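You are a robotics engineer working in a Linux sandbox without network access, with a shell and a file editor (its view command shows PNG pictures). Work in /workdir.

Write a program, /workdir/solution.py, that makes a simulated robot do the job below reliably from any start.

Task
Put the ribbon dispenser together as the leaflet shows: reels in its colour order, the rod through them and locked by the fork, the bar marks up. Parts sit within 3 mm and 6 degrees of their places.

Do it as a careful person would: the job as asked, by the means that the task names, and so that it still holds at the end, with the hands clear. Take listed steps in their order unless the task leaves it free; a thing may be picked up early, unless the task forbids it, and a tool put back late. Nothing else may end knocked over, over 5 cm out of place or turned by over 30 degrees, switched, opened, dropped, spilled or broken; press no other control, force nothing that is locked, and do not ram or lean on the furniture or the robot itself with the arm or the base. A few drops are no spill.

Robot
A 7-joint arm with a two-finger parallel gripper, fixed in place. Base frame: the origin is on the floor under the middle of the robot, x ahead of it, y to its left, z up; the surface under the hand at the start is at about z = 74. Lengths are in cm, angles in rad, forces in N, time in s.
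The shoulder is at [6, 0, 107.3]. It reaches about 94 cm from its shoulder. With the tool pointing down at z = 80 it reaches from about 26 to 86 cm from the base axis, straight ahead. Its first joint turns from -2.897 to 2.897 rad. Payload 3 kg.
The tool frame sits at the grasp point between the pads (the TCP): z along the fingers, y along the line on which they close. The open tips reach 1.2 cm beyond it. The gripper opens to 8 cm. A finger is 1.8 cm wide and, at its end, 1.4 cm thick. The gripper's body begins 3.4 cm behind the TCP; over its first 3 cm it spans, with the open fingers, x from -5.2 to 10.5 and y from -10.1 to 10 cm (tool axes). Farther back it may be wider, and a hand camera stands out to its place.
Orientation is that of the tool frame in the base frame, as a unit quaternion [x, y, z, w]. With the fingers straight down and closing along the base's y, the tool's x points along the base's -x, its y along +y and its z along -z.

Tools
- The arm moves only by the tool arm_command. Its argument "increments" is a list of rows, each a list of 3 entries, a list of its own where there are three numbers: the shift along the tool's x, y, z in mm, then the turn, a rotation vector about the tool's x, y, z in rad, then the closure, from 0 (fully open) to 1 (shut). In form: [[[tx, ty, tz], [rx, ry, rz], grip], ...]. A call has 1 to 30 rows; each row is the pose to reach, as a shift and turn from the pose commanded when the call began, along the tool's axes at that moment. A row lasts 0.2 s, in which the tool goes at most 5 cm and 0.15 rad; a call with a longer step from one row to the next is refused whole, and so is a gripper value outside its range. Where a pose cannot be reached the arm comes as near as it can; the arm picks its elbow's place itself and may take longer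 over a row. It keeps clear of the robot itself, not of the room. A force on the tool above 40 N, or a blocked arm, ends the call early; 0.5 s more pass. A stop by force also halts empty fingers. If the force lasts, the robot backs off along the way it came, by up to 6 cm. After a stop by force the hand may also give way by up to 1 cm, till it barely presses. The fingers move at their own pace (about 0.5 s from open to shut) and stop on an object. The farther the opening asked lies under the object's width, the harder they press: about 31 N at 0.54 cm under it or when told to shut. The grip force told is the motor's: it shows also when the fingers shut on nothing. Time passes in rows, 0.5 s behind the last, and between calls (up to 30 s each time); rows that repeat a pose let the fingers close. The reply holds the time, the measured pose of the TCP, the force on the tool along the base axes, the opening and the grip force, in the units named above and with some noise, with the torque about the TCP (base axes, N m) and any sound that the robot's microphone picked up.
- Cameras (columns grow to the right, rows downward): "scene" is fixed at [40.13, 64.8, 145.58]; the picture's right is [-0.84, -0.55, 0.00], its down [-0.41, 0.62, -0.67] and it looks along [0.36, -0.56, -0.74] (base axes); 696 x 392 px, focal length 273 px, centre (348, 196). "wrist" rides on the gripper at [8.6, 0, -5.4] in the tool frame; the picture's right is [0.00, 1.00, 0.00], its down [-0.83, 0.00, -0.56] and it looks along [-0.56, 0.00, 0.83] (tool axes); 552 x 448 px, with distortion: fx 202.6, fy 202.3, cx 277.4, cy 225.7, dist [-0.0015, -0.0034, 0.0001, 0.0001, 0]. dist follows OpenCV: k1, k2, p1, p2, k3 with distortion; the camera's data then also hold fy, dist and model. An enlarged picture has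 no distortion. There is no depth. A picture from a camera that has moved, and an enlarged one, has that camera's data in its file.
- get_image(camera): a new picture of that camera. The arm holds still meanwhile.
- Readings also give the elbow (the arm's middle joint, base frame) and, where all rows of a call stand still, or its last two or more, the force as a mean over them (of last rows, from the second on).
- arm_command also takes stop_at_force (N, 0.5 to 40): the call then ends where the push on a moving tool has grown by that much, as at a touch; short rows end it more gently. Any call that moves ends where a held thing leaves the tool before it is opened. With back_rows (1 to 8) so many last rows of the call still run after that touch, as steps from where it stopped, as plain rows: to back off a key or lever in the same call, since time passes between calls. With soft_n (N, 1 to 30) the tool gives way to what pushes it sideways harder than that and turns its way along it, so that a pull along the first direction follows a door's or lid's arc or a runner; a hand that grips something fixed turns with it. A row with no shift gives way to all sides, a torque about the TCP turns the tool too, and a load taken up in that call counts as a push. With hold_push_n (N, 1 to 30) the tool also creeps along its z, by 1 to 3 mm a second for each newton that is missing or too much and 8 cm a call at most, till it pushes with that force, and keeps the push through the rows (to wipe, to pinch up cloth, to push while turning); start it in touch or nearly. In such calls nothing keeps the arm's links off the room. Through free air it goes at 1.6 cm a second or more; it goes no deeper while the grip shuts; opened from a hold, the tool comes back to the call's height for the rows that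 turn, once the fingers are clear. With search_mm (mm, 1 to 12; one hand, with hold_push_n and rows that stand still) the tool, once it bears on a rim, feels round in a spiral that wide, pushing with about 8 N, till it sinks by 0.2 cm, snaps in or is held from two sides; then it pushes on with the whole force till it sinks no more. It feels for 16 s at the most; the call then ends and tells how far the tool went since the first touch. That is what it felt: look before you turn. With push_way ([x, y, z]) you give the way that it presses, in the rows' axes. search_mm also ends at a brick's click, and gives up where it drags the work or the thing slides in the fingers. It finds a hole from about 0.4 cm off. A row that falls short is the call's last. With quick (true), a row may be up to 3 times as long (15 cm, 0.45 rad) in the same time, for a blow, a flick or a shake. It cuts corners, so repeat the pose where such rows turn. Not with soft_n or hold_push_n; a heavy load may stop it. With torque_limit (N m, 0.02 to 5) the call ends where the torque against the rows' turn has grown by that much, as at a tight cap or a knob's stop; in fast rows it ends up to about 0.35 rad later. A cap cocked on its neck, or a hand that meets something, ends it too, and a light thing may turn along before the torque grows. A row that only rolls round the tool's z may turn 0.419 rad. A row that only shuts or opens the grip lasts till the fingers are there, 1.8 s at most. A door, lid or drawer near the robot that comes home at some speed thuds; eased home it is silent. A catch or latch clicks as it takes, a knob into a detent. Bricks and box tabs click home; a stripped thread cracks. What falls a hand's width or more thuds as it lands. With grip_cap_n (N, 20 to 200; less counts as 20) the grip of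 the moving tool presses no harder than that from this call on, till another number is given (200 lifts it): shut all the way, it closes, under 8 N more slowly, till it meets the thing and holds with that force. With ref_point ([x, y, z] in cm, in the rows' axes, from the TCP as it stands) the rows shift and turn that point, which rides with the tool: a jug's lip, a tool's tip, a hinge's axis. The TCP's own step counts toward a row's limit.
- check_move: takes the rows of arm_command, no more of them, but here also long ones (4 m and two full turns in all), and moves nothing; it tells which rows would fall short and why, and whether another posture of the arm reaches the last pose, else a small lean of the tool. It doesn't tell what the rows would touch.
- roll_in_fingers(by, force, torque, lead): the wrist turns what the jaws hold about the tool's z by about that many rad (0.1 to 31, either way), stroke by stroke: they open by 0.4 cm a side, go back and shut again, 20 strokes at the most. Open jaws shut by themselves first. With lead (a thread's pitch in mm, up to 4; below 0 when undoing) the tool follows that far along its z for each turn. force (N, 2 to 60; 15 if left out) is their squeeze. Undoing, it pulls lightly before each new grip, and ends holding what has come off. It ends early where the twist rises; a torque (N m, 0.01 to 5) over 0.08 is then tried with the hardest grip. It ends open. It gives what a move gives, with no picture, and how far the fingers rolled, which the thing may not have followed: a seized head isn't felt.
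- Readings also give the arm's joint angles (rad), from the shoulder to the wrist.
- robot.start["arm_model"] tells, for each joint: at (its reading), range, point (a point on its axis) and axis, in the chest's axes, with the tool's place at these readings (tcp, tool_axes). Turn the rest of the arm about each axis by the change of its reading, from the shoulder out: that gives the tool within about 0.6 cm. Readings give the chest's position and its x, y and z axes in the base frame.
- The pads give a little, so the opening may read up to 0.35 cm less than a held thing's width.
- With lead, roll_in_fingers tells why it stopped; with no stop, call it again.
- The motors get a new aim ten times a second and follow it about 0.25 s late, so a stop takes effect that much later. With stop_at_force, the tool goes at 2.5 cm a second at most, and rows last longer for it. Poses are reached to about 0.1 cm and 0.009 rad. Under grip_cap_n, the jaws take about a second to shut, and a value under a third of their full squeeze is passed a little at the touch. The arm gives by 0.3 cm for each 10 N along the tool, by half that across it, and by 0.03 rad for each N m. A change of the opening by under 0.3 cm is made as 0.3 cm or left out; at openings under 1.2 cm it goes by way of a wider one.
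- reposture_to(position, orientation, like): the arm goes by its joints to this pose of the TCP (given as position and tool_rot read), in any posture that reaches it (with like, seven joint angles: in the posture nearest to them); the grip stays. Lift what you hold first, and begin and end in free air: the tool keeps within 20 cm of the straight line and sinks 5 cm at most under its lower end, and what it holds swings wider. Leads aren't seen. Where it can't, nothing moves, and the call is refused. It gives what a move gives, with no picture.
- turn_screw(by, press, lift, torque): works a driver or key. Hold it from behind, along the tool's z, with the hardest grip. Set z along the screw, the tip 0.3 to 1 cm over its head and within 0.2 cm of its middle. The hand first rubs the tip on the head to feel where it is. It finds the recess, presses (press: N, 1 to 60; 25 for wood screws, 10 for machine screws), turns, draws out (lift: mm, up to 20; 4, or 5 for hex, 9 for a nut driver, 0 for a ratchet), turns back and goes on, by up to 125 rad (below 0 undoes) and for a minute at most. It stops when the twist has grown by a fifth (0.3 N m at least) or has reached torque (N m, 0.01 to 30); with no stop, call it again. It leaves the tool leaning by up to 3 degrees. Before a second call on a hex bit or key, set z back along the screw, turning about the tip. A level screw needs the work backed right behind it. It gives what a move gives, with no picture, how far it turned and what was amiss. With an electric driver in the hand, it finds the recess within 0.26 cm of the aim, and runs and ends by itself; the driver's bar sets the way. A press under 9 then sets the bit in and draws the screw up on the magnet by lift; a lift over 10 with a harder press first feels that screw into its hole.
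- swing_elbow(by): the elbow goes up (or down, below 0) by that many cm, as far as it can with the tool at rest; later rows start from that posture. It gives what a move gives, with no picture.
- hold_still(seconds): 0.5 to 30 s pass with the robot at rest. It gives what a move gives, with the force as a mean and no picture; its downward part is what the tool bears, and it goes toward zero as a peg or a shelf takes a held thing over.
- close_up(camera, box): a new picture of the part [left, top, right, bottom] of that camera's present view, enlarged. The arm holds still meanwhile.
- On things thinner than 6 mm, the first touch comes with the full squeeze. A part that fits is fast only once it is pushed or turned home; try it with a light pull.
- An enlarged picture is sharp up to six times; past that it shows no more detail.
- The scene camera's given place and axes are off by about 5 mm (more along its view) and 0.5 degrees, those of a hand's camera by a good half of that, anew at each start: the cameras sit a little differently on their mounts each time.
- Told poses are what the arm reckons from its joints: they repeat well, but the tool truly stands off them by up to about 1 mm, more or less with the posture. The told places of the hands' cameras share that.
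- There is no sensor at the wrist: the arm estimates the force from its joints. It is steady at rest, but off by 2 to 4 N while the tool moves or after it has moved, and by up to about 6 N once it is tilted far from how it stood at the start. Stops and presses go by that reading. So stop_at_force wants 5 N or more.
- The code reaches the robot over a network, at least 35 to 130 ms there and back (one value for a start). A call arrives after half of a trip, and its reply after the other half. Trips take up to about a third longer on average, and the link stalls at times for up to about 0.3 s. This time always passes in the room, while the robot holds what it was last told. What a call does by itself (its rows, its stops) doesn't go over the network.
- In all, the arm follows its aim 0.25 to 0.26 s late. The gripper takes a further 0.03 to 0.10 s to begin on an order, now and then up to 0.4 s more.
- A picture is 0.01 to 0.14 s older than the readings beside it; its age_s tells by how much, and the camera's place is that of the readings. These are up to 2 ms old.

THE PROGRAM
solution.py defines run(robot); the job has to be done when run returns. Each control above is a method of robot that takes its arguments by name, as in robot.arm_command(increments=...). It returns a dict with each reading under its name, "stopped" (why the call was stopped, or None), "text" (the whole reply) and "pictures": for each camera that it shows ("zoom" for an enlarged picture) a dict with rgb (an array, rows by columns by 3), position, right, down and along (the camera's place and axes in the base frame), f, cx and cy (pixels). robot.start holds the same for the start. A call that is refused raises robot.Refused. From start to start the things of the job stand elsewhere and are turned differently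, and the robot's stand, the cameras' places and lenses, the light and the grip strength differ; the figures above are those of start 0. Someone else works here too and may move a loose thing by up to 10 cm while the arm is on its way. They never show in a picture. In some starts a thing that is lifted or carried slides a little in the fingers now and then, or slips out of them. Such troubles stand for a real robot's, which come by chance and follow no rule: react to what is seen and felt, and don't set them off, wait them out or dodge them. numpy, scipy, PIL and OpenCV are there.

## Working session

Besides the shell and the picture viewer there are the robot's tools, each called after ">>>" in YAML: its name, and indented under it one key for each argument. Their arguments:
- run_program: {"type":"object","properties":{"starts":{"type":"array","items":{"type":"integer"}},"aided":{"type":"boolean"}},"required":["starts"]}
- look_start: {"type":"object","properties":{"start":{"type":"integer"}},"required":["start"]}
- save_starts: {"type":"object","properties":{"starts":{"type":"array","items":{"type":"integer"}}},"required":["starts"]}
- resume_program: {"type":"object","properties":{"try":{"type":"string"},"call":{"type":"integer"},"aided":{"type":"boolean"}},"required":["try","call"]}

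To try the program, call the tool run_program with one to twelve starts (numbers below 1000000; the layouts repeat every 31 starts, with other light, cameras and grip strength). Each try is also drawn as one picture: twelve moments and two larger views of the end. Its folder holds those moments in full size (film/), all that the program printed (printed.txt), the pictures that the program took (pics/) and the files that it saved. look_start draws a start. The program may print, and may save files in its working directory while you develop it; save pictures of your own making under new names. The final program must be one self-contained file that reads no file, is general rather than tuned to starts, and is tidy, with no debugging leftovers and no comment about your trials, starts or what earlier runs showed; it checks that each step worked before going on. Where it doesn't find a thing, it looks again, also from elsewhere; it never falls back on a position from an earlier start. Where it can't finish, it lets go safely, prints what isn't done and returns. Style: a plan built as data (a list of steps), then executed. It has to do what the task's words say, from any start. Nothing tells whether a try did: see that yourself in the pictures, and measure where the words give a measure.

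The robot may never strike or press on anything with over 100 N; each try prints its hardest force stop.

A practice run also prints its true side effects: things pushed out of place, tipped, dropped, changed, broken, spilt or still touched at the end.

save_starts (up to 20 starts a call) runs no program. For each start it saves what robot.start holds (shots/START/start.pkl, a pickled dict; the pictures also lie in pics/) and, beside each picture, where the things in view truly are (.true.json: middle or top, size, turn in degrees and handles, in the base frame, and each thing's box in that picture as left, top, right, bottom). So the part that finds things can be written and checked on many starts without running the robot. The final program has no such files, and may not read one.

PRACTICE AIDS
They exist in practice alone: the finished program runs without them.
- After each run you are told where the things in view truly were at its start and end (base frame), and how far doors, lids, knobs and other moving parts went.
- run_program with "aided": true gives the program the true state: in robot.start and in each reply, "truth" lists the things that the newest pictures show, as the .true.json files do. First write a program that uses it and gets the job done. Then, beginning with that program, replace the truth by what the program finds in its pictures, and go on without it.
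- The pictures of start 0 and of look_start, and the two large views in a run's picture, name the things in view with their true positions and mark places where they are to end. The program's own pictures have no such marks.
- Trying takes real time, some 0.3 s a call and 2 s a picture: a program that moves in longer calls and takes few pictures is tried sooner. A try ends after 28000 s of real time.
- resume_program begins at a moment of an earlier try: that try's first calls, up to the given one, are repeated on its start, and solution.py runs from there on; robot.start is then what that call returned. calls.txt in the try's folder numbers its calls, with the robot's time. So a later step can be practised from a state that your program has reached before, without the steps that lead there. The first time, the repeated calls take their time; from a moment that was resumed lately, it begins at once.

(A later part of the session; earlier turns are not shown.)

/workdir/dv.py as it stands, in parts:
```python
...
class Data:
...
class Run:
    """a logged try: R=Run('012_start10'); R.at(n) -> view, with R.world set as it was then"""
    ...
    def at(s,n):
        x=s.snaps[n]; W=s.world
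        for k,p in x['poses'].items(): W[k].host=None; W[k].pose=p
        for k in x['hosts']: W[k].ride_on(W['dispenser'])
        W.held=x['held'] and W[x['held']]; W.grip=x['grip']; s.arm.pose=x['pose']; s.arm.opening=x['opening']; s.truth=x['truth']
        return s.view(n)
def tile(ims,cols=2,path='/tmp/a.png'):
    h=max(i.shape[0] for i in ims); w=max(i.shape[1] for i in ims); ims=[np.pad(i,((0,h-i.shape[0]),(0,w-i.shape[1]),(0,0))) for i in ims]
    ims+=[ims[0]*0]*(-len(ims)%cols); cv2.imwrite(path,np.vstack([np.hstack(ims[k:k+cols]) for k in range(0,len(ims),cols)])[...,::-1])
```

```bash
cd /workdir && cat src/80_plan.py src/90_work.py
```

```text
# --------------------------------------------------------------------------------- planning

HOVER = 4.5   # how far over a thing the hand stops to look


@dataclass
class Seat:
    """Where a part belongs in the dispenser's frame, and how it gets there."""
    pose: np.ndarray         # never turned
    way: np.ndarray          # the direction from which it comes
    entry: float             # so far out it first meets its guides
    tight: np.ndarray        # the direction in which these leave it least play
    releases: tuple = (0.0,)   # so far out it may be let go, to be pressed home afterwards

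    def drawn_out(self, distance):
        return shift(*(distance * self.way)) @ self.pose

    def misses(self, thing, frame):
        """How far a part is drawn out of this seat, how far aside, and by what angle turned."""
        local = inverse(frame) @ thing.pose
        offset = local[:3, 3] - self.pose[:3, 3]
        axes = [X] if thing.kind.round else [X, Y, Z]
        angle = min(max(np.degrees(np.arccos(min(axis @ pose[:3, :3] @ axis, 1))) for axis in axes)
                    for pose in thing.kind.alike(local))
        return offset @ self.way, np.linalg.norm(np.cross(offset, self.way)), angle


@dataclass
class Stance:
    """How the hand stands at a thing, to take it or to let it go."""
    path: list               # the tool's poses on its way there
    opening: float
    out: np.ndarray          # the direction in which the open hand comes and goes
    room: float
    joints: np.ndarray = None   # a posture for the first pose

    @property
    def tool(self):
        return self.path[-1]


class Site:
    """A place where a thing lies or is to lie, and the ways in which the hand can be there.

    Each option is a path of the thing's poses. They are checked only as far as needed."""

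    def __init__(self, arm, thing, options, grips, margins, costs=0.0):
        self.arm, self.thing, self.options, self.grips = arm, thing, options, grips
        self.margins, self.stances = margins, {}
        ends = np.array([option[-1] for option in options])
        self.tools = ends[:, None] @ np.array([grip.tool for grip in grips])
        heights = self.tools[:, :, 2]
        lowest = (heights[..., :3] @ hand_shape(0.5).corners.T).min(2) + heights[..., 3]
        leans = np.degrees(np.arccos(np.clip(-heights[..., 2], -1, 1)))
        self.costs = (leans / 60) ** 2 + np.abs(heights[..., 1]) + np.reshape(costs, (-1, 1))
        self.costs[(leans > 92) | (lowest < arm.world.table_top + 0.1)] = np.inf
        self.least = self.costs.min(0)

    def best(self, index):
        return self.stances.get((self.costs[:, index].argmin(), index))

    def has_room(self, index):
        """Whether the best option for a grip is known to have room; if not, that is looked into."""
        if self.best(index):
            return True
        option = self.costs[:, index].argmin()
        stance = self.stances[option, index] = self._stance(self.options[option], self.grips[index])
        self.costs[option, index] += 0.25 - min(stance.room, 0.5) if stance else np.inf
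        self.least[index] = self.costs[:, index].min()
        return False

    def is_reached(self, index):
        stance = self.best(index)
        if stance.joints is None:
            stance.joints = self.arm.posture(*stance.path, skip=(self.thing,))
        if stance.joints is None:
            offsets = np.abs(self.tools - stance.tool)[..., :3, :] * (30, 30, 30, 1)
            self.costs[offsets.max((2, 3)) < 1] = np.inf
            self.least = self.costs.min(0)
        return stance.joints is not None

    def _stance(self, option, grip):
        world, thing = self.arm.world, self.thing
        path = [pose @ grip.tool for pose in option]
        tool, closed = path[-1], hand_shape(round(grip.width + 0.3, 1))
        out = unit(Z - tool[2, 1] * tool[:3, 1])
        if closed.gap(moved(inverse(grip.tool), thing.shape.probes)).min() < 0:
            return None
        lying = Thing(thing.name, thing.shape, option[-1])
        stances = []
        for margin in self.margins:
            opening, room = min(grip.width + margin, 8), 3.0
            for height in (0, 1, 2.2, HOVER):
                if room > 0.08:
                    pose = shift(*(height * out)) @ tool
                    room = min(room, world.fine_gap(pose, opening, thing, lying))
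            stances.append(Stance(path, opening, out, room))
            if room > 0.3 or world.hand_gap(tool, grip.width, (thing,)) < 0:
                break
        stance = max(stances, key=lambda each: each.room)
        if len(path) == 1:
            stance.path = [shift(*(HOVER * out)) @ tool, tool]
        if stance.room > 0.08 and all(world.hand_gap(pose, grip.width, (thing,)) > 0.08
                                      for pose in along_path(path)):
            return stance
        return None


class Planner:
    """Chooses how to grip a thing, and where to set it down if it has to be gripped anew."""
    TAKING, LEAVING = (1.8, 1.0, 0.6), (0.9, 0.5)   # how much wider than a thing the hand opens

    def __init__(self, world, arm):
        self.world, self.arm, self.random = world, arm, np.random.default_rng(0)

    def to_seat(self, thing, seat):
        """A grip with the stances for taking a thing and for seating it, or None."""
        grips = [grip for grip in thing.kind.grips if grip.seats]
        return self._choose(grips, self._source(thing, grips), self._seat_site(thing, seat, grips))

    def can_seat(self, thing, seat):
        grips = [grip for grip in thing.kind.grips if grip.seats]
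        move = self._choose(grips, self._seat_site(thing, seat, grips))
        return move is not None and move[1].tool[2, 2] < -0.99

    def to_table(self, thing):
        """A grip with the stances for taking a thing and for setting it down more handily."""
        grips = thing.kind.grips
        source = self._source(thing, grips)
        for rest in thing.kind.rests:
            move = self._choose(grips, source, self._rest_site(thing, rest, grips))
            if move:
                return move
        return None

    def onward(self, thing, grip, seat=None):
        """The stance for seating, or else for setting down, a thing that is held already."""
        sites = [self._seat_site(thing, seat, [grip])] if seat else (
            self._rest_site(thing, rest, [grip]) for rest in thing.kind.rests)
        moves = filter(None, (self._choose([grip], site) for site in sites))
        return next(moves, (None, None))[1]

    def to_slide(self, thing):
        """The shut hand's path for sliding a thing out of a cramped place, and a posture for it."""
        world, centre = self.world, thing.centre
        points, skip = moved(thing.pose, thing.shape.probes), (thing, world["table"])

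        def room(slide, height):
            return world.gap(points + slide + height * Z, skip=skip)

        def crampedness(slide):
            return (0.04 * np.linalg.norm(slide) - min(room(slide, 0.75), 2.5)
                    - 0.15 * min(world["walls"].gap(points + slide).min(), 12))

        slides = [moved(turn("z", yaw), length * X)
                  for yaw in range(0, 360, 10) for length in (2, 4, 7, 11, 16)]
        least = min(room(0, 0.35), 0.1) - 0.1
        slides = [slide for slide in sorted(slides, key=crampedness)
                  if world.on_table(centre + slide, 2) and np.linalg.norm((centre + slide)[:2]) < 86
                  and all(room(part * slide, 0.35) > least for part in np.linspace(0, 1, 12))]
        for spot in sorted(points[::len(points) // 8], key=lambda p: np.linalg.norm(p - centre)):
            spot = 0.75 * spot + 0.25 * centre
            spot[2] = points[np.linalg.norm((points - spot)[:, :2], axis=1) < 1, 2].max()
            tools = [tool_down(spot, yaw, tilt) @ shift(-0.9 * np.sign(tilt), 0, -1.2)
                     for tilt in sorted(range(-50, 36, 5), key=abs) for yaw in range(0, 360, 15)]
            tools = [tool for tool in tools if self._is_clear([tool, raised(tool, HOVER)], thing)]
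            move = self._first_clear(([raised(tool, HOVER), tool, shift(*slide) @ tool]
                                      for slide in slides[:12] for tool in tools), thing)
            if move:
                return move
        raise Trouble(f"there is no way to get at the {thing.name}")

    def to_press(self, thing, seat):
        """The shut hand's path for pressing a part home, and a posture for it."""
        frame, paths = self.world["dispenser"].pose, []
        out = seat.misses(thing, frame)[0] + 0.6
        end = moved(seat.pose, (thing.shape.corners @ seat.way).max() * seat.way)
        for yaw in (0, 180, 90, 270):
            fingertip = moved(tool_down((0, 0, 0), yaw), rectangle(0.9, 1.6, 1.2))
            home = frame @ tool_down(end - (fingertip @ seat.way).min() * seat.way, yaw)
            start = shift(*(out * frame[:3, :3] @ seat.way)) @ home
            paths.append([raised(start, HOVER), start, home])
        move = self._first_clear(paths, thing)
        if move is None:
            raise Trouble(f"there is no way to press the {thing.name} home")
        return move

    def _is_clear(self, path, thing, opening=0):
        return all(self.world.hand_gap(pose, opening, (thing,)) > 0.15 for pose in along_path(path))

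    def _first_clear(self, paths, thing, opening=0):
        for path in paths:
            joints = self.arm.posture(*path) if self._is_clear(path, thing, opening) else None
            if joints is not None:
                return path, joints
        return None

    def has_room(self, seats):
        """Whether every part can be brought to its seat where the dispenser stands."""
        world, dispenser = self.world, self.world["dispenser"]
        with world.supposing():
            for name, seat in seats.items():
                world[name].pose = dispenser.pose @ seat.pose
                world[name].ride_on(dispenser)
            for name, seat in reversed(seats.items()):
                if not self.can_seat(world[name], seat):
                    return False
                world[name].pose = None
        return True

    def to_swivel(self, seats):
        """The hand's path for turning the empty dispenser by an end wall till there is room."""
        world, dispenser = self.world, self.world["dispenser"]
        start = dispenser.pose
        least = min(world.thing_gap(dispenser, start, (world["table"],)), 1.0) - 0.2
        choices = itertools.product((THIN_WALL, THICK_WALL), range(-90, 91, 10), (0, -5, 5, -10, 10),
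                                    (True, False))
        for wall, angle, pull, first in sorted(choices, key=lambda c: abs(c[1]) + 3 * abs(c[2])):
            pivot = (-np.mean(wall), -1.1, 0)
            poses = [start @ shift(pull * first) @ about(pivot, turn("z", part * angle))
                     for part in np.linspace(0, 1, abs(angle) // 5 + 1)]
            poses = [start, *poses, poses[-1] @ shift(pull * (not first))]
            if not all(world.thing_gap(dispenser, pose, (world["table"],)) > least
                       and world.on_table(moved(pose, dispenser.shape.corners), 2).all()
                       for pose in along_path(poses)):
                continue
            with world.supposing():
                if not all(self._has_room_at(poses[-1] @ about(pivot, turn("z", more)), seats)
                           for more in (0, -6, 6)):
                    continue
            holds = [tool_down((np.mean(wall), 0, WALL_TOP - 0.7), yaw) for yaw in (90, -90)]
            paths = [[pose @ hold for pose in (raised(start, HOVER), *poses)] for hold in holds]
            move = self._first_clear(paths, dispenser, 4)
            if move:
                return move
        raise Trouble("there is no room to put the rod in")

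    def _has_room_at(self, pose, seats):
        self.world["dispenser"].pose = pose
        return self.has_room(seats)

    def _source(self, thing, grips):
        options = [[pose] for pose in thing.kind.alike(thing.pose)]
        return Site(self.arm, thing, options, grips, self.TAKING)

    def _seat_site(self, thing, seat, grips):
        frame = self.world["dispenser"].pose
        outside = frame @ seat.drawn_out(seat.entry + 0.8)
        height = self.world.table_top + WALL_TOP + 2.5 - moved(outside, thing.shape.corners)[:, 2].min()
        paths = [[raised(outside, max(height, 0)), outside, frame @ seat.drawn_out(release)]
                 for release in seat.releases]
        filled = [each for each in self.world.known() if each.host or each.kind is DISPENSER]
        blocked = any(self.world.thing_gap(thing, pose, filled) < 0.3 for pose in along_path(paths[0]))
        turns = [inverse(outside) @ pose for pose in thing.kind.alike(outside)]
        options = [[pose @ each for pose in path] for path in paths for each in turns]
        costs = np.repeat(0.1 * np.array(seat.releases), len(turns))
        return Site(self.arm, thing, options, grips, self.LEAVING, np.inf if blocked else costs)

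    def _rest_site(self, thing, rest, grips):
        spot = shift(*self.free_spot(thing))
        turns = (SAME, turn("z", 180)) if thing.kind.reversible else (SAME,)
        if thing.kind.round:
            turns = [each @ turn("x", spin) for each in turns for spin in (0, 180)]
        options = [[spot @ turn("z", yaw) @ rest @ each]
                   for yaw in range(0, 360, 30) for each in turns]
        whims = 0.05 * self.random.random(len(options))
        return Site(self.arm, thing, options, grips, self.LEAVING, whims)

    def free_spot(self, thing):
        """A place on the table with room all round, in easy reach and near the thing."""
        world = self.world
        spots = np.array([moved(turn("z", bearing), (reach, 0, world.table_top))
                          for bearing in range(-180, 180, 3) for reach in range(44, 70, 2)])
        size = thing.shape.radius
        spots = spots[world.on_table(spots, size + 6)]
        room = np.min([other.gap(spots + 0.3 * Z) for other in world.placed((thing, world["table"]))], axis=0)
        near = self.arm.pose[:3, 3] if thing is world.held else thing.centre
        costs = (10 * (size + 9 - room).clip(0) + np.abs(np.linalg.norm(spots[:, :2], axis=1) - 54)
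                 + 0.2 * np.linalg.norm(spots - near, axis=1))
        return spots[costs.argmin()]

    @staticmethod
    def _choose(grips, *sites):
        costs = np.array([grip.cost for grip in grips])
        for _ in range(6000):
            totals = costs + sum(site.least for site in sites)
            index = totals.argmin()
            if totals[index] == np.inf:
                break
            if all(site.has_room(index) for site in sites) \
                    and all(site.is_reached(index) for site in sites):
                return (grips[index], *(site.best(index) for site in sites))
        return None


def build_seats(order):
    """Each part's seat, in the leaflet's order of steps."""
    seats = {name: Seat(shift(x, 0, PLATE_TOP + 2), Z, 1.8, Y)
             for name, x in zip(DIVIDERS, DIVIDER_PLACES)}
    seats |= {f"{colour} reel": Seat(shift(x, 0, AXIS_HEIGHT), Z, 4.4, X)
              for colour, x in zip(order, REEL_PLACES)}
    seats["rod"] = Seat(shift(0.45, 0, AXIS_HEIGHT), X, 20.5, Y, (3.0, 5.4, 7.8))
    seats["fork"] = Seat(shift(np.mean(FORK_SLOT), 0, WALL_TOP - 0.8), Z, 3.4, X, (0, 0.9, 1.8))
    seats["bar"] = Seat(shift(0, PEG_Y, PLATE_TOP + 0.7), Z, 1.05, Y, (0.95,))
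    return seats


# ---------------------------------------------------------------------------------- working

class Fitter:
    """Does the steps of the plan.

    A step returns True once it has seen that its aim is met; till then it does one thing
    toward it at each call."""

    def __init__(self, robot):
        self.world = World()
        self.arm = Arm(robot, self.world)
        self.camera = Camera(robot, self.arm)
        self.lookout = Lookout(self.world, self.arm, self.camera)
        self.planner = Planner(self.world, self.arm)
        self.seats = {}
        self.grip = None     # how the held thing was taken
        self.pressed = []    # the parts that have been pressed already

    def survey(self):
        things = [thing for thing in self.world.things.values() if thing.kind]
        self.lookout.overview()
        self.lookout.take_stock([thing for thing in things if thing.kind.level])
        self.lookout.calibrate()
        self.lookout.take_stock([thing for thing in things if thing.kind is not DISPENSER])
        return True

    def read_leaflet(self):
        self.seats = build_seats(self.lookout.read_order())
        return True

    def make_room(self):
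        """Turns the dispenser if the rod or the hand could not get to it as it stands."""
        arm, dispenser = self.arm, self.world["dispenser"]
        if self.planner.has_room(self.seats):
            return True
        views = self.lookout.find(dispenser)
        (hover, hold, *path), joints = self.planner.to_swivel(self.seats)
        arm.open(4)
        arm.travel(hover, joints)
        self.lookout.confirm(dispenser, views)
        if arm.feel(hold):
            arm.open(0)
            arm.follow([raised(pose, 0.2) for pose in along_path([hold, *path], 0.8)] + path[-1:])
            arm.open(4)
            dispenser.pose = arm.pose @ inverse(hold) @ dispenser.pose
        arm.line(raised(arm.pose, HOVER))
        self.lookout.find(dispenser)
        return False

    def install(self, name):
        """Brings a part to its seat."""
        world, planner = self.world, self.planner
        thing, seat, dispenser = world[name], self.seats[name], world["dispenser"]
        if world.held:
            self._carry_on(thing, seat)
            return False
        views = self.lookout.find(thing)
        if dispenser.pose is None:
            self.lookout.find(dispenser)
        out, aside, angle = seat.misses(thing, dispenser.pose)
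        thing.ride_on(dispenser if np.hypot(out, aside) < 0.25 and angle < 4 else None)
        if thing.host:
            return True
        if 0.15 < out < max(seat.releases) + 1.5 and aside < 0.5 and angle < 8:
            self._press(thing, seat)
        elif move := planner.to_seat(thing, seat):
            self._take(thing, views, *move[:2])
            self._insert(seat, move[2])
        elif move := planner.to_table(thing):
            self._take(thing, views, *move[:2])
            self._set_down(move[2])
        else:
            self._slide(thing, views)
        return False

    def finish(self):
        """Lets go of what the hand holds, and takes the hand away."""
        world = self.world
        if world.held:
            self._carry_on(world.held)
        self.arm.open(8)
        self.lookout.stand_off(world.hub, 40, heading(world.hub))
        return True

    # Ways of handling a part

    def _take(self, thing, views, grip, stance):
        arm, world, planned = self.arm, self.world, thing.pose
        arm.open(stance.opening)
        arm.travel(stance.path[0], stance.joints)
        self.lookout.confirm(thing, views)
        wanted = thing.pose @ inverse(planned) @ stance.tool
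        tool = raised(wanted, max(0, stance.tool[2, 3] + 0.08 - stance.room - wanted[2, 3]))
        hover = shift(*(HOVER * stance.out)) @ tool
        arrived = arm.line(hover) and arm.feel(tool)
        if arrived:
            arm.open(0)
        if not arrived or abs(arm.opening + 0.05 - grip.width) > 0.33:
            self._withdraw(stance)
            raise Trouble(f"the fingers didn't close on the {thing.name}")
        world.held, self.grip = thing, grip
        world.grip = inverse(tool) @ wanted @ inverse(grip.tool)
        if not arm.feel(raised(tool, HOVER), 15, care=(HOVER, HOVER)):
            raise Trouble(f"the {thing.name} is caught")

    def _withdraw(self, stance):
        if self.world.held:
            self.world.release(self.arm.pose)
        self.arm.open(stance.opening)
        self.arm.line(shift(*(HOVER * stance.out)) @ self.arm.pose, speed=8)

    def _carry_on(self, thing, seat=None):
        """Goes on with a thing that is in the hand already: to its seat, or else to the table."""
        grip = Grip(inverse(self.world.grip), self.grip.width, 0, False)
        stance = seat and self.grip.seats and self.planner.onward(thing, grip, seat)
        self.grip = grip
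        if stance:
            return self._insert(seat, stance)
        stance = self.planner.onward(thing, grip)
        if stance is None:
            raise Trouble(f"there is no way to set the {thing.name} down")
        return self._set_down(stance)

    def _set_down(self, stance):
        arm = self.arm
        arm.travel(stance.path[0], stance.joints)
        arm.feel(raised(stance.tool, -1.0), 5, care=(0, 1.5))
        self._withdraw(stance)

    def _insert(self, seat, stance):
        arm, world, dispenser = self.arm, self.world, self.world["dispenser"]
        thing = world.held
        _, outside, inside = (inverse(dispenser.pose) @ pose @ inverse(self.grip.tool)
                              for pose in stance.path)
        release = (inside[:3, 3] - seat.pose[:3, 3]) @ seat.way

        def tool(pose, offset=0 * X):
            return dispenser.pose @ shift(*offset) @ pose @ inverse(world.grip)

        arm.travel(stance.path[0], stance.joints)
        view = self.camera.take()
        self.lookout.check_grip(view)
        self.lookout.check_dispenser(view)
        slid, turned = apart(world.grip, inverse(self.grip.tool))
        if slid > 0.4 or turned > 8:
            raise Trouble(f"the {thing.name} has slid in the fingers")
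        arm.line(tool(outside), speed=8)
        view = self.camera.enlarge(np.vstack([moved(dispenser.pose @ pose, thing.shape.corners)
                                              for pose in (outside, seat.pose)]))
        self.lookout.check_grip(view, 0.4)
        self.lookout.check_dispenser(view, 0.4)
        beyond = 0.2 * (release == 0)
        rim = seat.entry - release + beyond
        for aside in np.multiply.outer((0, 0.11, -0.11, 0.22, -0.22, 0.33, -0.33), seat.tight):
            arm.line(tool(outside, aside), speed=8)
            arm.feel(tool(inside, aside - beyond * seat.way), care=(rim - 1.8, rim))
            thing.pose = arm.pose @ world.grip
            if seat.misses(thing, dispenser.pose)[0] < release + 0.35:
                self._withdraw(stance)
                thing.pose = dispenser.pose @ inside
                return
            arm.line(tool(outside, aside), speed=8)
        arm.line(stance.path[0], speed=8)
        raise Trouble(f"the {thing.name} doesn't go in")

    def _press(self, thing, seat):
        arm, dispenser = self.arm, self.world["dispenser"]
        (hover, start, home), joints = self.planner.to_press(thing, seat)
        force = 25 if thing in self.pressed else 8
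        self.pressed.append(thing)
        arm.travel(hover, joints)
        arm.open(0)
        self.lookout.check_dispenser(self.camera.take())
        beyond = shift(*(-0.04 * force * dispenser.pose[:3, :3] @ seat.way)) @ home
        if arm.feel(start):
            arm.feel(beyond, force, care=(0, 1.5))
            thing.pose = shift(*(arm.pose - home)[:3, 3]) @ dispenser.pose @ seat.pose
        arm.line(start, hover, speed=8)
        arm.open(8)

    def _slide(self, thing, views):
        """Draws a thing along under the fingertips."""
        arm = self.arm
        (hover, start, end), joints = self.planner.to_slide(thing)
        arm.open(0)
        arm.travel(hover, joints)
        self.lookout.confirm(thing, views)
        if not arm.feel(raised(start, -0.5), 5, care=(0, 1.2)):
            first, slide = arm.pose, (end - start)[:3, 3]
            way = list(along_path([first, shift(*slide) @ first], 0.6))
            arm.follow(way[:1] * 2 + way, hold_push_n=5, push_way=(-first[2, :3]).tolist())
            thing.pose = shift(*(arm.pose - first)[:2, 3]) @ thing.pose
        arm.line(raised(arm.pose, HOVER), speed=8)
        arm.open(8)


TRIES = 14   # how often a step is called before it is given up


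def execute(steps):
    """Does the steps in turn; gives those that are left undone."""
    for number, (words, step, *arguments) in enumerate(steps):
        for _ in range(TRIES):
            try:
                if step(*arguments):
                    break
            except Trouble as trouble:
                print(f"{words}: {trouble}")
        else:
            return steps[number:]
    return []


def run(robot):
    fitter = Fitter(robot)
    undone = execute([("look over the table", fitter.survey),
                      ("read the leaflet", fitter.read_leaflet)])
    if undone:
        undone.append(("put the dispenser together",))
    else:
        undone = execute([("make room round the dispenser", fitter.make_room),
                          *((f"fit the {name}", fitter.install, name) for name in fitter.seats)])
    undone += execute([("take the hand away", fitter.finish)])
    print("Not done: " + "; ".join(step[0] for step in undone) if undone else "Done.")
```

```bash
cd /workdir && cat hook.py dv.py lg.sh build.py t3.py
```

```text
import pickle,time,traceback,os
_run=run
def run(robot):
    np.set_printoptions(precision=2,suppress=True,linewidth=200)
    f=open('log.txt','w'); S=dict(n=0,t=0,truth=[],F=None); snaps=[]; T0=time.time()
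    def log(*a): print('%4d %5.0f'%(S['n'],S['t']),*a,file=f,flush=True)
    class Proxy:
        start=robot.start; Refused=robot.Refused
        def __getattr__(s,name):
            def call(**k):
                r=getattr(robot,name)(**k); S['n']+=1; S['t']=r.get('time_s',S['t'])
                if name in('get_image','close_up'):
                    T=r.get('truth') or []; S['truth']=T['things'] if isinstance(T,dict) else T
                    F=S['F']; W=F.world
                    snaps.append(dict(n=S['n'],opening=F.arm.opening,pose=F.arm.pose,held=W.held and W.held.name,grip=W.grip,error=F.camera.error,offset=F.camera.offset,wood=F.camera.wood,poses={t.name:t.pose for t in W.things.values() if t.kind},hosts=[t.name for t in W.things.values() if t.host],truth=S['truth'],pic={k:v for k,v in r['pictures']['zoom' if name=='close_up' else 'wrist'].items() if k!='rgb'}))
                if r.get('stopped'): log('     stopped:',r['stopped'][:90],r['position'],r['ft_force'])
                return r
            return call
    def err(t,pose=None):
        pose=t.pose if pose is None else pose
        if pose is None: return 'None'
        key={'divi':'divider','disp':'n disp'}.get(t.name[:4],'n reel' if 'reel' in t.name else t.name)
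        c=moved(pose,t.shape.centre); cand=[x for x in S['truth'] if key in x['name']]
        if not cand: return str(c)
        x=min(cand,key=lambda x:np.linalg.norm(c-x['centre'])); return '%s err%s'%(c,c-x['centre'])
    def wrap(cls,name,after=None,before=None):
        g=getattr(cls,name)
        def w(s,*a,**k):
            if before: log(before(s,*a,**k))
            try: r=g(s,*a,**k)
            except Trouble as e:
                if not hasattr(e,'seen'): log('!!',name,e); e.seen=1
                raise
            if after:
                m=after(s,r,*a,**k)
                if m: log(m)
            return r
        setattr(cls,name,w)
    def st(x): t=x.tool; return '%.0f/%.0f r%.2f'%(np.degrees(np.arcsin(-t[2,0])),np.degrees(np.arcsin(t[2,1])),x.room)
    def q(s,r,t,v,e): S['q']='q%.2f(e%.2f)'%(r,e.share)
    wrap(Lookout,'quality',q)
    wrap(Lookout,'find',lambda s,r,t:'  find %s %s'%(t.name,err(t)))
    wrap(Lookout,'locate',lambda s,r,t,*a:None if r else '  not located '+t.name)
    wrap(Lookout,'confirm',lambda s,r,t,v:'  confirm %s %s'%(err(t),S['q']))
    def g(s,r,v,*a):
        d=step_between(inverse(S['F'].grip.tool),s.world.grip); return '  grip %s %s %s %s'%(d[:3],np.degrees(d[3:]).round(1),S['q'],err(s.world.held).split('err')[-1])
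    wrap(Lookout,'check_grip',g)
    wrap(Lookout,'check_dispenser',lambda s,r,*a:'  disp %s yaw %.2f %s'%(s.world['dispenser'].pose[:3,3],heading(s.world['dispenser'].pose[:3,0]),S['q']))
    wrap(Lookout,'calibrate',lambda s,r:'calibrated %s table %.2f'%(step_between(SAME,s.camera.error)*(1,1,1,57,57,57),s.world.table_top))
    wrap(Lookout,'take_stock',lambda s,r,t:'stock, missing %s'%[x.name for x in t if x.pose is None])
    wrap(Lookout,'read_order',lambda s,r:'order %s'%r)
    wrap(Seat,'misses',lambda s,r,t,fr:'  misses %s %s'%(np.array(r),(inverse(fr)@t.pose)[:3,3]-s.pose[:3,3]) if r[1]<3 else None)
    wrap(Fitter,'install',before=lambda s,n:'INSTALL '+n)
    wrap(Fitter,'_take',lambda s,r,*a:'  took %.2f'%s.arm.opening,lambda s,t,v,g,x:'  take w%.2f c%.1f %s'%(g.width,g.cost,st(x)))
    wrap(Fitter,'_insert',before=lambda s,seat,x:'  insert '+st(x))
    wrap(Fitter,'_set_down',before=lambda s,x:'  set down %s %s'%(st(x),x.tool[:3,3]))
    for n in('_press','_slide','make_room','finish','survey'): wrap(Fitter,n,before=lambda s,*a,n=n:'  '+n)
    init=Fitter.__init__
    def keep(s,r): S['F']=s; init(s,r)
    Fitter.__init__=keep
    try: _run(Proxy())
    except Exception: log(traceback.format_exc()); print(traceback.format_exc()[-600:])
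    W=S['F'].world
    pickle.dump(dict(snaps=snaps,world={T.name:(T.pose,None if T.kind else [s.corners for s in T.shape.solids]) for T in W.things.values()}),open('snaps.pkl','wb'))
    print('calls',S['n'],'pictures',len(snaps),'robot s',round(S['t']),'real s',round(time.time()-T0))
"""offline helpers on collected data"""
import sys,pickle,glob,time,cv2,numpy as np
sys.path.insert(0,'/workdir')
import prog as P
from prog import *
from dev import show
np.set_printoptions(precision=3,suppress=True,linewidth=200)
STARTS=[0,1,3,4,6,7,10,11,12,13,14,19]
PAL=np.array([(200,158,102),(90,40,20),(90,120,140),(255,255,255),(0,0,0),(0,0,0),(255,0,0),(255,130,190),(255,255,0),(0,200,0),(0,60,255),(150,0,220),(128,128,128),(0,90,90)],np.uint8)
class Data:
    def __init__(s,n):
        d=pickle.load(open(glob.glob(f'/workdir/runs/01[01]_start{n}/data.pkl')[0],'rb')); s.start=d['start']; s.truth=d['truth']; s.log=d['log']
        s.world=World(); s.arm=Arm(s,s.world); s.cam=Camera(s,s.arm); s.views=[]
        for tag,pic,op,pose,meas,q in s.log:
            v=View(pic,s.cam,op); v.tag=tag; v.cmd=pose; v.meas=meas; s.views.append(v)
    def tagged(s,*t): return [v for v in s.views if any(v.tag==x or (x.endswith('*') and v.tag.startswith(x[:-1])) for x in t)]
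    def true(s,n): return [t for t in s.truth if n in t['name']]
def overlay(view,things,scale=1,crop=None,others=()):
    im=cv2.resize(view.rgb,None,fx=scale,fy=scale,interpolation=cv2.INTER_CUBIC); pts=[]
    for t in things:
        e=Edges.seen(t,view,[o for o in list(things)+list(others) if o is not t],.1); uv=(view.project(e.points)[0]+.5)*scale-.5; pts.append(uv)
        for u in uv: cv2.circle(im,(int(round(u[0]*16)),int(round(u[1]*16))),12,(0,255,255),-1,cv2.LINE_AA,4)
    if crop:
        c=(view.project(things[0].centre)[0]*scale).astype(int); x=int(np.clip(c[0]-crop//2,0,max(0,im.shape[1]-crop))); y=int(np.clip(c[1]-crop//2,0,max(0,im.shape[0]-crop))); im=im[y:y+crop,x:x+crop]
    return im
def grid(z):
    a=np.arange(-110,130,1.); return np.dstack([*np.meshgrid(a,a),np.full((len(a),)*2,z)])
def calibrated(n):
    d=Data(n); d.cam.offset,d.cam.error,d.D=pickle.load(open('/workdir/cal.pkl','rb'))[n]; d.cam.doubt=0.15; return d
def true_pose(t,shape):
    p=shift(*t['centre'])@turn('z',t['yaw'])
    if t['tilt']==90: p=p@turn('y',90)
    return p@shift(*-shape.centre)
def balanced(v):
    wood=table_colour(v.rgb); cast=v.camera.wood; b=1.0 if wood is None else wood[:2].sum()/cast[:2].sum()
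    return cv2.GaussianBlur(np.float32(v.rgb),(0,0),0.6)*WOOD_RGB/cast/b
def tune(factory,p,cases,steps=(.2,.1,.05),spread=LEVEL):
    """cases: list of [pose, views, others]; coordinate ascent on edges met"""
    def score(p,realign=False):
        sh=factory(**p); tot=0
        for c in cases:
            T=Thing('',sh,c[0])
            if realign: align(T,c[1],c[2],spread,.3); c[0]=T.pose
            e=Edges.joined([Edges.seen(T,v,c[2],.2) for v in c[1]])
            tot+=((e.strengths*np.exp(-.5*(e.offsets/np.hypot(e.blur,w)[:,None])**2)).max(1)-.1)@e.weights
        return tot
    for st in steps:
        w=st/3; best=score(p,True)
        for k in p:
            for sg in(1,-1):
                while True:
                    q=dict(p); q[k]=round(q[k]+sg*st,3); s=score(q)
                    if s<=best: break
                    best,p=s,q
        print(round(best),p)
    return p
def terr(T,truth):
    name={'divi':'divider','disp':'n disp'}.get(T.name[:4],'n reel' if 'reel' in T.name else T.name)
    c=[t for t in truth if name in t['name']]
    if T.pose is None: return 99.
    if not c: return -1.
    return min(np.linalg.norm(T.centre-t['centre']) for t in c)
def stocked(n):
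    d=calibrated(n); W=d.world; d.look=L=Lookout(W,d.arm,d.cam); L.overviews=[d.cam.first]+d.tagged('over'); L.map_table(); L.take_stock([t for t in W.things.values() if t.kind]); return d
def topmap(W,s=5):
    im=np.full((170*s,130*s,3),60,np.uint8)
    for t in sorted(W.placed(),key=lambda t:t.name!='table'):
        for so in t.shape.solids:
            p=moved(t.pose,so.corners); fill_hull(im,np.c_[p[:,0]+10,110-p[:,1]]*s,(PAL[COLOURS.index(so.colour)].tolist() if so.colour else (170,140,100) if t.name=='table' else (90,90,90)))
    cv2.circle(im,(10*s,110*s),85*s,(0,255,255),1); return im
_WORLDS=None
class FakeRobot:
    def __init__(s,start): s.start=start
def offline(n):
    """world + arm from worlds.pkl (no pictures)"""
    global _WORLDS
    _WORLDS=_WORLDS or pickle.load(open('/workdir/worlds.pkl','rb'))
    st=pickle.load(open(f'/workdir/shots/{n}/start.pkl','rb')); W=World()
    for name,(pose,solids) in _WORLDS[n].items():
        if name in W.things: W[name].pose=pose
        else: W.add(Thing(name,Shape([Solid(c,'ink' if name=='clutter' else None) for c in solids]),pose,berth=.3 if name=='walls' else 0))
    t=W['table']; W.hub=moved(t.pose,(45,max(0,t.shape.low[1]+45),0)); W.table_top=t.pose[2,3]
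    return W,Arm(FakeRobot(st),W)
class Run:
    """a logged try: R=Run('012_start10'); R.at(n) -> view, with R.world set as it was then"""
    def __init__(s,name):
        s.dir=glob.glob(f'/workdir/runs/{name}*')[0]; d=pickle.load(open(s.dir+'/snaps.pkl','rb')); s.snaps={x['n']:x for x in d['snaps']}
        s.start=pickle.load(open('/workdir/shots/0/start.pkl','rb')); s.world=W=World()
        for name,(pose,solids) in d['world'].items():
            if name not in W.things: W.add(Thing(name,Shape([Solid(c,'ink' if name=='clutter' else None) for c in solids]),pose,berth=.3 if name=='walls' else 0))
        t=W['table']; W.hub=moved(t.pose,(45,max(0,t.shape.low[1]+45),0)); W.table_top=t.pose[2,3]
        s.arm=Arm(s,W); s.cam=Camera(s,s.arm); s.look=Lookout(W,s.arm,s.cam); s.cam.doubt=.12; s.planner=Planner(W,s.arm)
        last=d['snaps'][-1]; s.cam.error,s.cam.offset,s.cam.wood=last['error'],last['offset'],last['wood']
    def view(s,n):
        x=s.snaps[n]; f=sorted(glob.glob(f'{s.dir}/pics/*.png'))[2+list(s.snaps).index(n)]; pic=dict(x['pic'],rgb=cv2.imread(f)[...,::-1].copy())
        return View(pic,s.cam,x['opening'],[moved(x['grip'],so.corners) for so in s.world[x['held']].shape.solids] if x['held'] else [])
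    def at(s,n):
        x=s.snaps[n]; W=s.world
        for k,p in x['poses'].items(): W[k].host=None; W[k].pose=p
        for k in x['hosts']: W[k].ride_on(W['dispenser'])
        W.held=x['held'] and W[x['held']]; W.grip=x['grip']; s.arm.pose=x['pose']; s.arm.opening=x['opening']; s.truth=x['truth']
        return s.view(n)
def tile(ims,cols=2,path='/tmp/a.png'):
    h=max(i.shape[0] for i in ims); w=max(i.shape[1] for i in ims); ims=[np.pad(i,((0,h-i.shape[0]),(0,w-i.shape[1]),(0,0))) for i in ims]
    ims+=[ims[0]*0]*(-len(ims)%cols); cv2.imwrite(path,np.vstack([np.hstack(ims[k:k+cols]) for k in range(0,len(ims),cols)])[...,::-1])
#!/bin/bash
# lg.sh run from to : log lines between two call numbers
sed 's/the force on the tool changed by as much as was asked; the commanded po/force/; s/stopped: stopped in/stop/' runs/$1*/log.txt | awk -v a=$2 -v b=${3:-99999} '$1>=a && $1<=b' | cut -c1-140 | tr -s ' '
"""build.py [extra files...]: joins src/*.py (+ dev extras) into solution.py and prog.py (importable, no extras)"""
import glob,sys
core=''.join(open(f).read() for f in sorted(glob.glob('src/*.py'))).rstrip()+'\n'
open('prog.py','w').write(core)
if '--only' not in sys.argv:
    open('solution.py','w').write(core+''.join('\n\n'+open(f).read() for f in sys.argv[1:]))
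from dv import *
ORDER=['red','pink','yellow','green','blue']
def desc(st):
    t=st.tool; return '%.0f/%.0f r%.2f'%(np.degrees(np.arcsin(-t[2,0])),np.degrees(np.arcsin(t[2,1])),st.room)
def rehearse(W,A,verbose=True):
    PL=Planner(W,A); seats=build_seats(ORDER); D=W['dispenser']; t=time.time()
    if not PL.has_room(seats):
        path,_=PL.to_swivel(seats); old=D.pose; D.pose=path[-1]@inverse(path[1])@D.pose; print('   swivel',np.round(apart(old,D.pose)),'%.1fs'%(time.time()-t))
    for name,seat in seats.items():
        T=W[name]; t=time.time(); out=''
        if T.kind is DIVIDER and T.pose[2,2]<0: T.pose=T.pose@turn('y',180)
        for k in range(5):
            m=PL.to_seat(T,seat)
            if m: out+=' SEAT w%.1f c%.1f %s>%s short %.1f'%(m[0].width,m[0].cost,desc(m[1]),desc(m[2]),np.linalg.norm((m[2].tool@inverse(m[0].tool))[:3,3]-(D.pose@seat.pose)[:3,3])); break
            m=PL.to_table(T)
            if m: T.pose=m[2].tool@inverse(m[0].tool); out+=' TABLE w%.1f c%.1f %s>%s;'%(m[0].width,m[0].cost,desc(m[1]),desc(m[2])); continue
            try: path,_=PL.to_slide(T)
            except Trouble as e: out+=' '+str(e); break
            d=path[2][:3,3]-path[1][:3,3]; T.pose=shift(*d)@T.pose; out+=' SLIDE %s lean%.0f;'%(np.round(d[:2]),np.degrees(np.arcsin(-path[1][2,0])))
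        if k>1 or 'no way' in out or name in('fork','rod') or (m[0].cost>.3): print('  ',name,out,'%.1fs'%(time.time()-t))
        T.pose=D.pose@seat.pose; T.ride_on(D)
if __name__=='__main__':
    for n in list(map(int,sys.argv[1:])) or STARTS:
        print('==',n); rehearse(*offline(n))
```

```bash
cd /workdir && python3 build.py --only && cat > /tmp/v1.py <<'E'
import sys; sys.path.insert(0,'/workdir')
from dv import *
R=Run('013'); print(list(R.snaps))
ims=[]
for n in (12,14,16,18):
    v=R.at(n); R.at(25 if 25 in R.snaps else min(k for k in R.snaps if k>22)); D=R.world['dispenser']
    print(v.size,v.f)
    ims.append(cv2.convertScaleAbs(v.rgb,alpha=1.5))
tile(ims)
E
python3 /tmp/v1.py
```

```text
[2, 4, 6, 8, 10, 12, 14, 16, 18, 20, 21, 23, 25, 28, 34, 36, 60, 62, 68, 70, 72, 74, 77, 83, 85, 87, 93, 95, 98, 100, 103, 109, 111, 117, 119, 122, 124, 127, 134, 136, 142, 144, 146, 148, 151, 159, 161, 167, 169, 171, 173, 176, 182, 184, 190, 192, 195, 197, 201, 218, 220, 223, 230, 232, 238, 240, 242, 244, 247, 255, 257, 263, 265, 268, 274, 276, 282, 284, 287, 299, 301, 304, 311, 313, 319, 321, 324, 331, 333, 339, 341, 344, 346, 349, 356, 358, 364, 366, 368, 370, 373, 380, 382, 385, 394, 396, 398, 400, 402, 404, 411, 413, 416, 426, 428, 431, 441, 443, 445, 447, 449, 452, 454, 456, 458, 460, 462, 464, 466, 468, 470, 472, 474, 476, 478, 480, 482, 484, 486, 488, 490, 492, 494, 496, 498, 500, 502, 505, 511, 513, 515, 517, 519, 521, 529, 531, 534, 546, 548, 550, 552, 554, 556, 558, 560, 562, 564, 566, 568, 570, 572, 574, 576, 578, 580, 582, 584, 586, 588, 590, 592, 594, 596, 598, 600, 602, 604, 606, 608, 610, 612, 614, 616, 618, 620, 622, 624, 626, 628, 630, 632, 634, 636, 638, 640, 642, 644, 646]
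[552 449] 362.2
[552 449] 440.6
[552 449] 361.0
[552 449] 453.2
```

View /tmp/a.png

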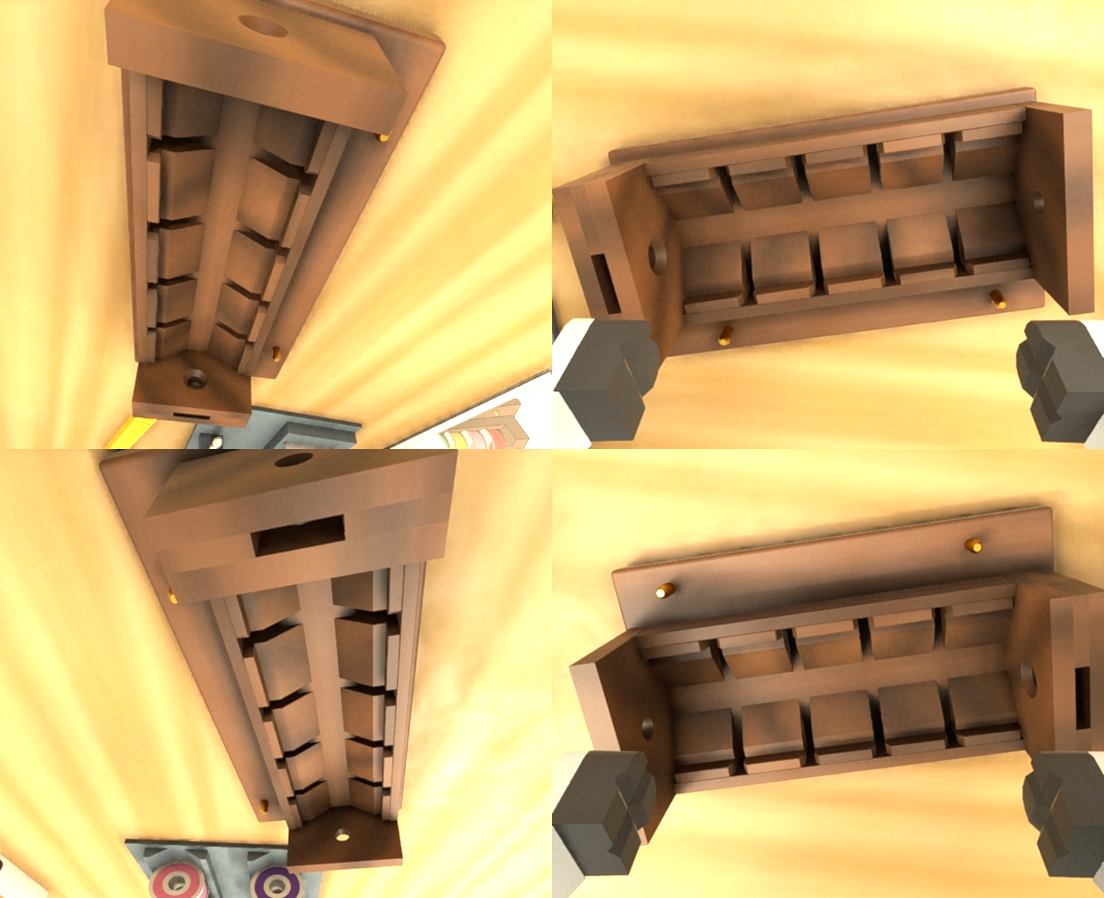

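```bash
cd /workdir && cat t1.py && python3 - <<'E'
import sys; sys.path.insert(0,'/workdir')
from dv import *
d=Data(10); print([(v.tag,int(v.f)) for v in d.views])
for t in d.truth: print(t)
E
```

```text
from dv import *
ims=[]; cal={}
for n in STARTS:
    d=Data(n); t=time.time(); over=[d.cam.first]+d.tagged('over'); m=TableMap(over,74.)
    S=Search(DISPENSER,over,[]); sp=S.spots(grid(76.),m.top[::2,::2]&(np.linalg.norm(grid(0),axis=2)<90),2)
    r=[S.around(s,74.) for s in sp]; sc,pose=max(r,key=lambda x:x[0]); t1=time.time()-t
    D=Thing('d',DISPENSER.shape,pose,kind=DISPENSER); tr=d.true('ribbon disp')[0]
    c0=D.centre; y0=heading(pose[:3,0]); res=[]
    V=d.tagged('disp*')
    for tw in (SAME,)+DISPENSER.twins:
        D.pose=pose@tw; res.append((align(D,V[::2],[],LEVEL,1.0),D.pose))
    D.pose=max(res,key=lambda x:x[0])[1]
    off=np.array([v.told[:3,3]-(v.meas@MOUNT)[:3,3] for v in d.views]); d.cam.offset=off.mean(0)
    sh=calibrate(d.cam,D,V+[v for v in d.views if not v.tag.endswith('zoom') and not v.tag.startswith('disp') for _ in (0,1)]); cal[n]=(d.cam.offset,d.cam.error,D.pose)
    print(n,[round(x[0]) for x in r],(c0-tr['centre'])[:2].round(1),round((y0-tr['yaw']+180)%360-180),np.round([x[0] for x in res],2),'->',(D.centre-tr['centre']).round(2),round((heading(D.pose[:3,0])-tr['yaw']+180)%360-180,1),'%.2f'%sh,step_between(SAME,d.cam.error),'off',off.mean(0).round(2),off.std(0).round(2),'%.1f %.1f'%(t1,time.time()-t))
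    if n in(0,7): ims+=[overlay(v,[D],1.3) for v in V[1::2]][:3]
pickle.dump(cal,open('/workdir/cal.pkl','wb')); show(ims,3)
[('over', 202), ('over', 202), ('over', 202), ('disp', 202), ('disp_zoom', 371), ('disp', 202), ('disp_zoom', 410), ('disp', 202), ('disp_zoom', 372), ('disp', 202), ('disp_zoom', 442), ('locking fork', 202), ('locking fork', 202), ('reel rod', 202), ('reel rod', 202), ('reel divider', 202), ('reel divider', 202), ('measuring bar', 202), ('measuring bar', 202), ('ribbon reel', 202), ('ribbon reel', 202), ('ribbon reel', 202), ('ribbon reel', 202), ('ribbon reel', 202), ('ribbon reel', 202)]
{'name': 'ribbon dispenser', 'centre': [40.0, 45.4, 77.2], 'size': [20.4, 11.4, 6.4], 'yaw': 147.0, 'tilt': 0, 'foot_top_z': [74.0, 80.4]}
{'name': 'ribbon reel', 'centre': [23.1, 64.8, 77.2], 'size': [2.2, 5.2, 5.2], 'yaw': -45.0, 'tilt': 0, 'foot_top_z': [74.6, 79.8]}
{'name': 'ribbon reel', 'centre': [34.0, 67.5, 77.2], 'size': [2.2, 5.2, 5.2], 'yaw': -45.0, 'tilt': 0, 'foot_top_z': [74.6, 79.8]}
{'name': 'ribbon reel', 'centre': [19.1, 82.0, 75.1], 'size': [2.2, 5.2, 5.2], 'yaw': -27.0, 'tilt': 90, 'foot_top_z': [74.0, 76.2]}
{'name': 'ribbon reel', 'centre': [19.0, 68.9, 77.2], 'size': [2.2, 5.2, 5.2], 'yaw': -45.0, 'tilt': 0, 'foot_top_z': [74.6, 79.8]}
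{'name': 'ribbon reel', 'centre': [29.9, 71.6, 77.2], 'size': [2.2, 5.2, 5.2], 'yaw': -45.0, 'tilt': 0, 'foot_top_z': [74.6, 79.8]}
{'name': 'reel divider', 'centre': [64.1, 45.5, 76.8], 'size': [0.4, 6.7, 4.0], 'yaw': -38.0, 'tilt': 0, 'foot_top_z': [74.8, 78.8]}
{'name': 'reel divider', 'centre': [66.8, 43.3, 76.8], 'size': [0.4, 6.7, 4.0], 'yaw': -38.0, 'tilt': 0, 'foot_top_z': [74.8, 78.8]}
{'name': 'reel divider', 'centre': [69.6, 41.2, 76.8], 'size': [0.4, 6.7, 4.0], 'yaw': -38.0, 'tilt': 0, 'foot_top_z': [74.8, 78.8]}
{'name': 'reel divider', 'centre': [72.3, 39.0, 76.8], 'size': [0.4, 6.7, 4.0], 'yaw': -38.0, 'tilt': 0, 'foot_top_z': [74.8, 78.8]}
{'name': 'reel rod', 'centre': [66.3, 30.1, 76.8], 'size': [23.4, 2.4, 2.4], 'yaw': -38.0, 'tilt': 0, 'foot_top_z': [75.6, 78.0]}
{'name': 'locking fork', 'centre': [75.8, 36.2, 77.4], 'size': [1.3, 2.4, 5.2], 'yaw': -38.0, 'tilt': 0, 'foot_top_z': [74.8, 80.0]}
{'name': 'measuring bar', 'centre': [55.5, 28.1, 74.7], 'size': [17.0, 1.8, 1.4], 'yaw': -54.0, 'tilt': 0, 'foot_top_z': [74.0, 75.4]}
{'name': 'parts board', 'centre': [69.7, 35.7, 75.6], 'size': [27.0, 17.0, 3.2], 'yaw': -38.0, 'tilt': 0, 'foot_top_z': [74.0, 77.2]}
{'name': 'purple ribbon reel', 'centre': [27.2, 60.7, 77.2], 'size': [2.2, 5.2, 5.2], 'yaw': -45.0, 'tilt': 0, 'foot_top_z': [74.6, 79.8]}
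{'name': 'reel tray', 'centre': [26.5, 68.2, 74.8], 'size': [19.0, 19.0, 1.7], 'yaw': -45.0, 'tilt': 0, 'foot_top_z': [74.0, 75.7]}
{'name': 'dispenser leaflet', 'centre': [81.0, 56.7, 87.3], 'size': [42.0, 19.3, 26.5], 'yaw': -48.0, 'tilt': 0, 'foot_top_z': [74.0, 100.5]}
{'name': 'sample bouquet', 'centre': [54.4, 83.4, 85.1], 'size': [26.0, 15.0, 22.1], 'yaw': -45.0, 'tilt': 0, 'foot_top_z': [74.0, 96.1]}
```

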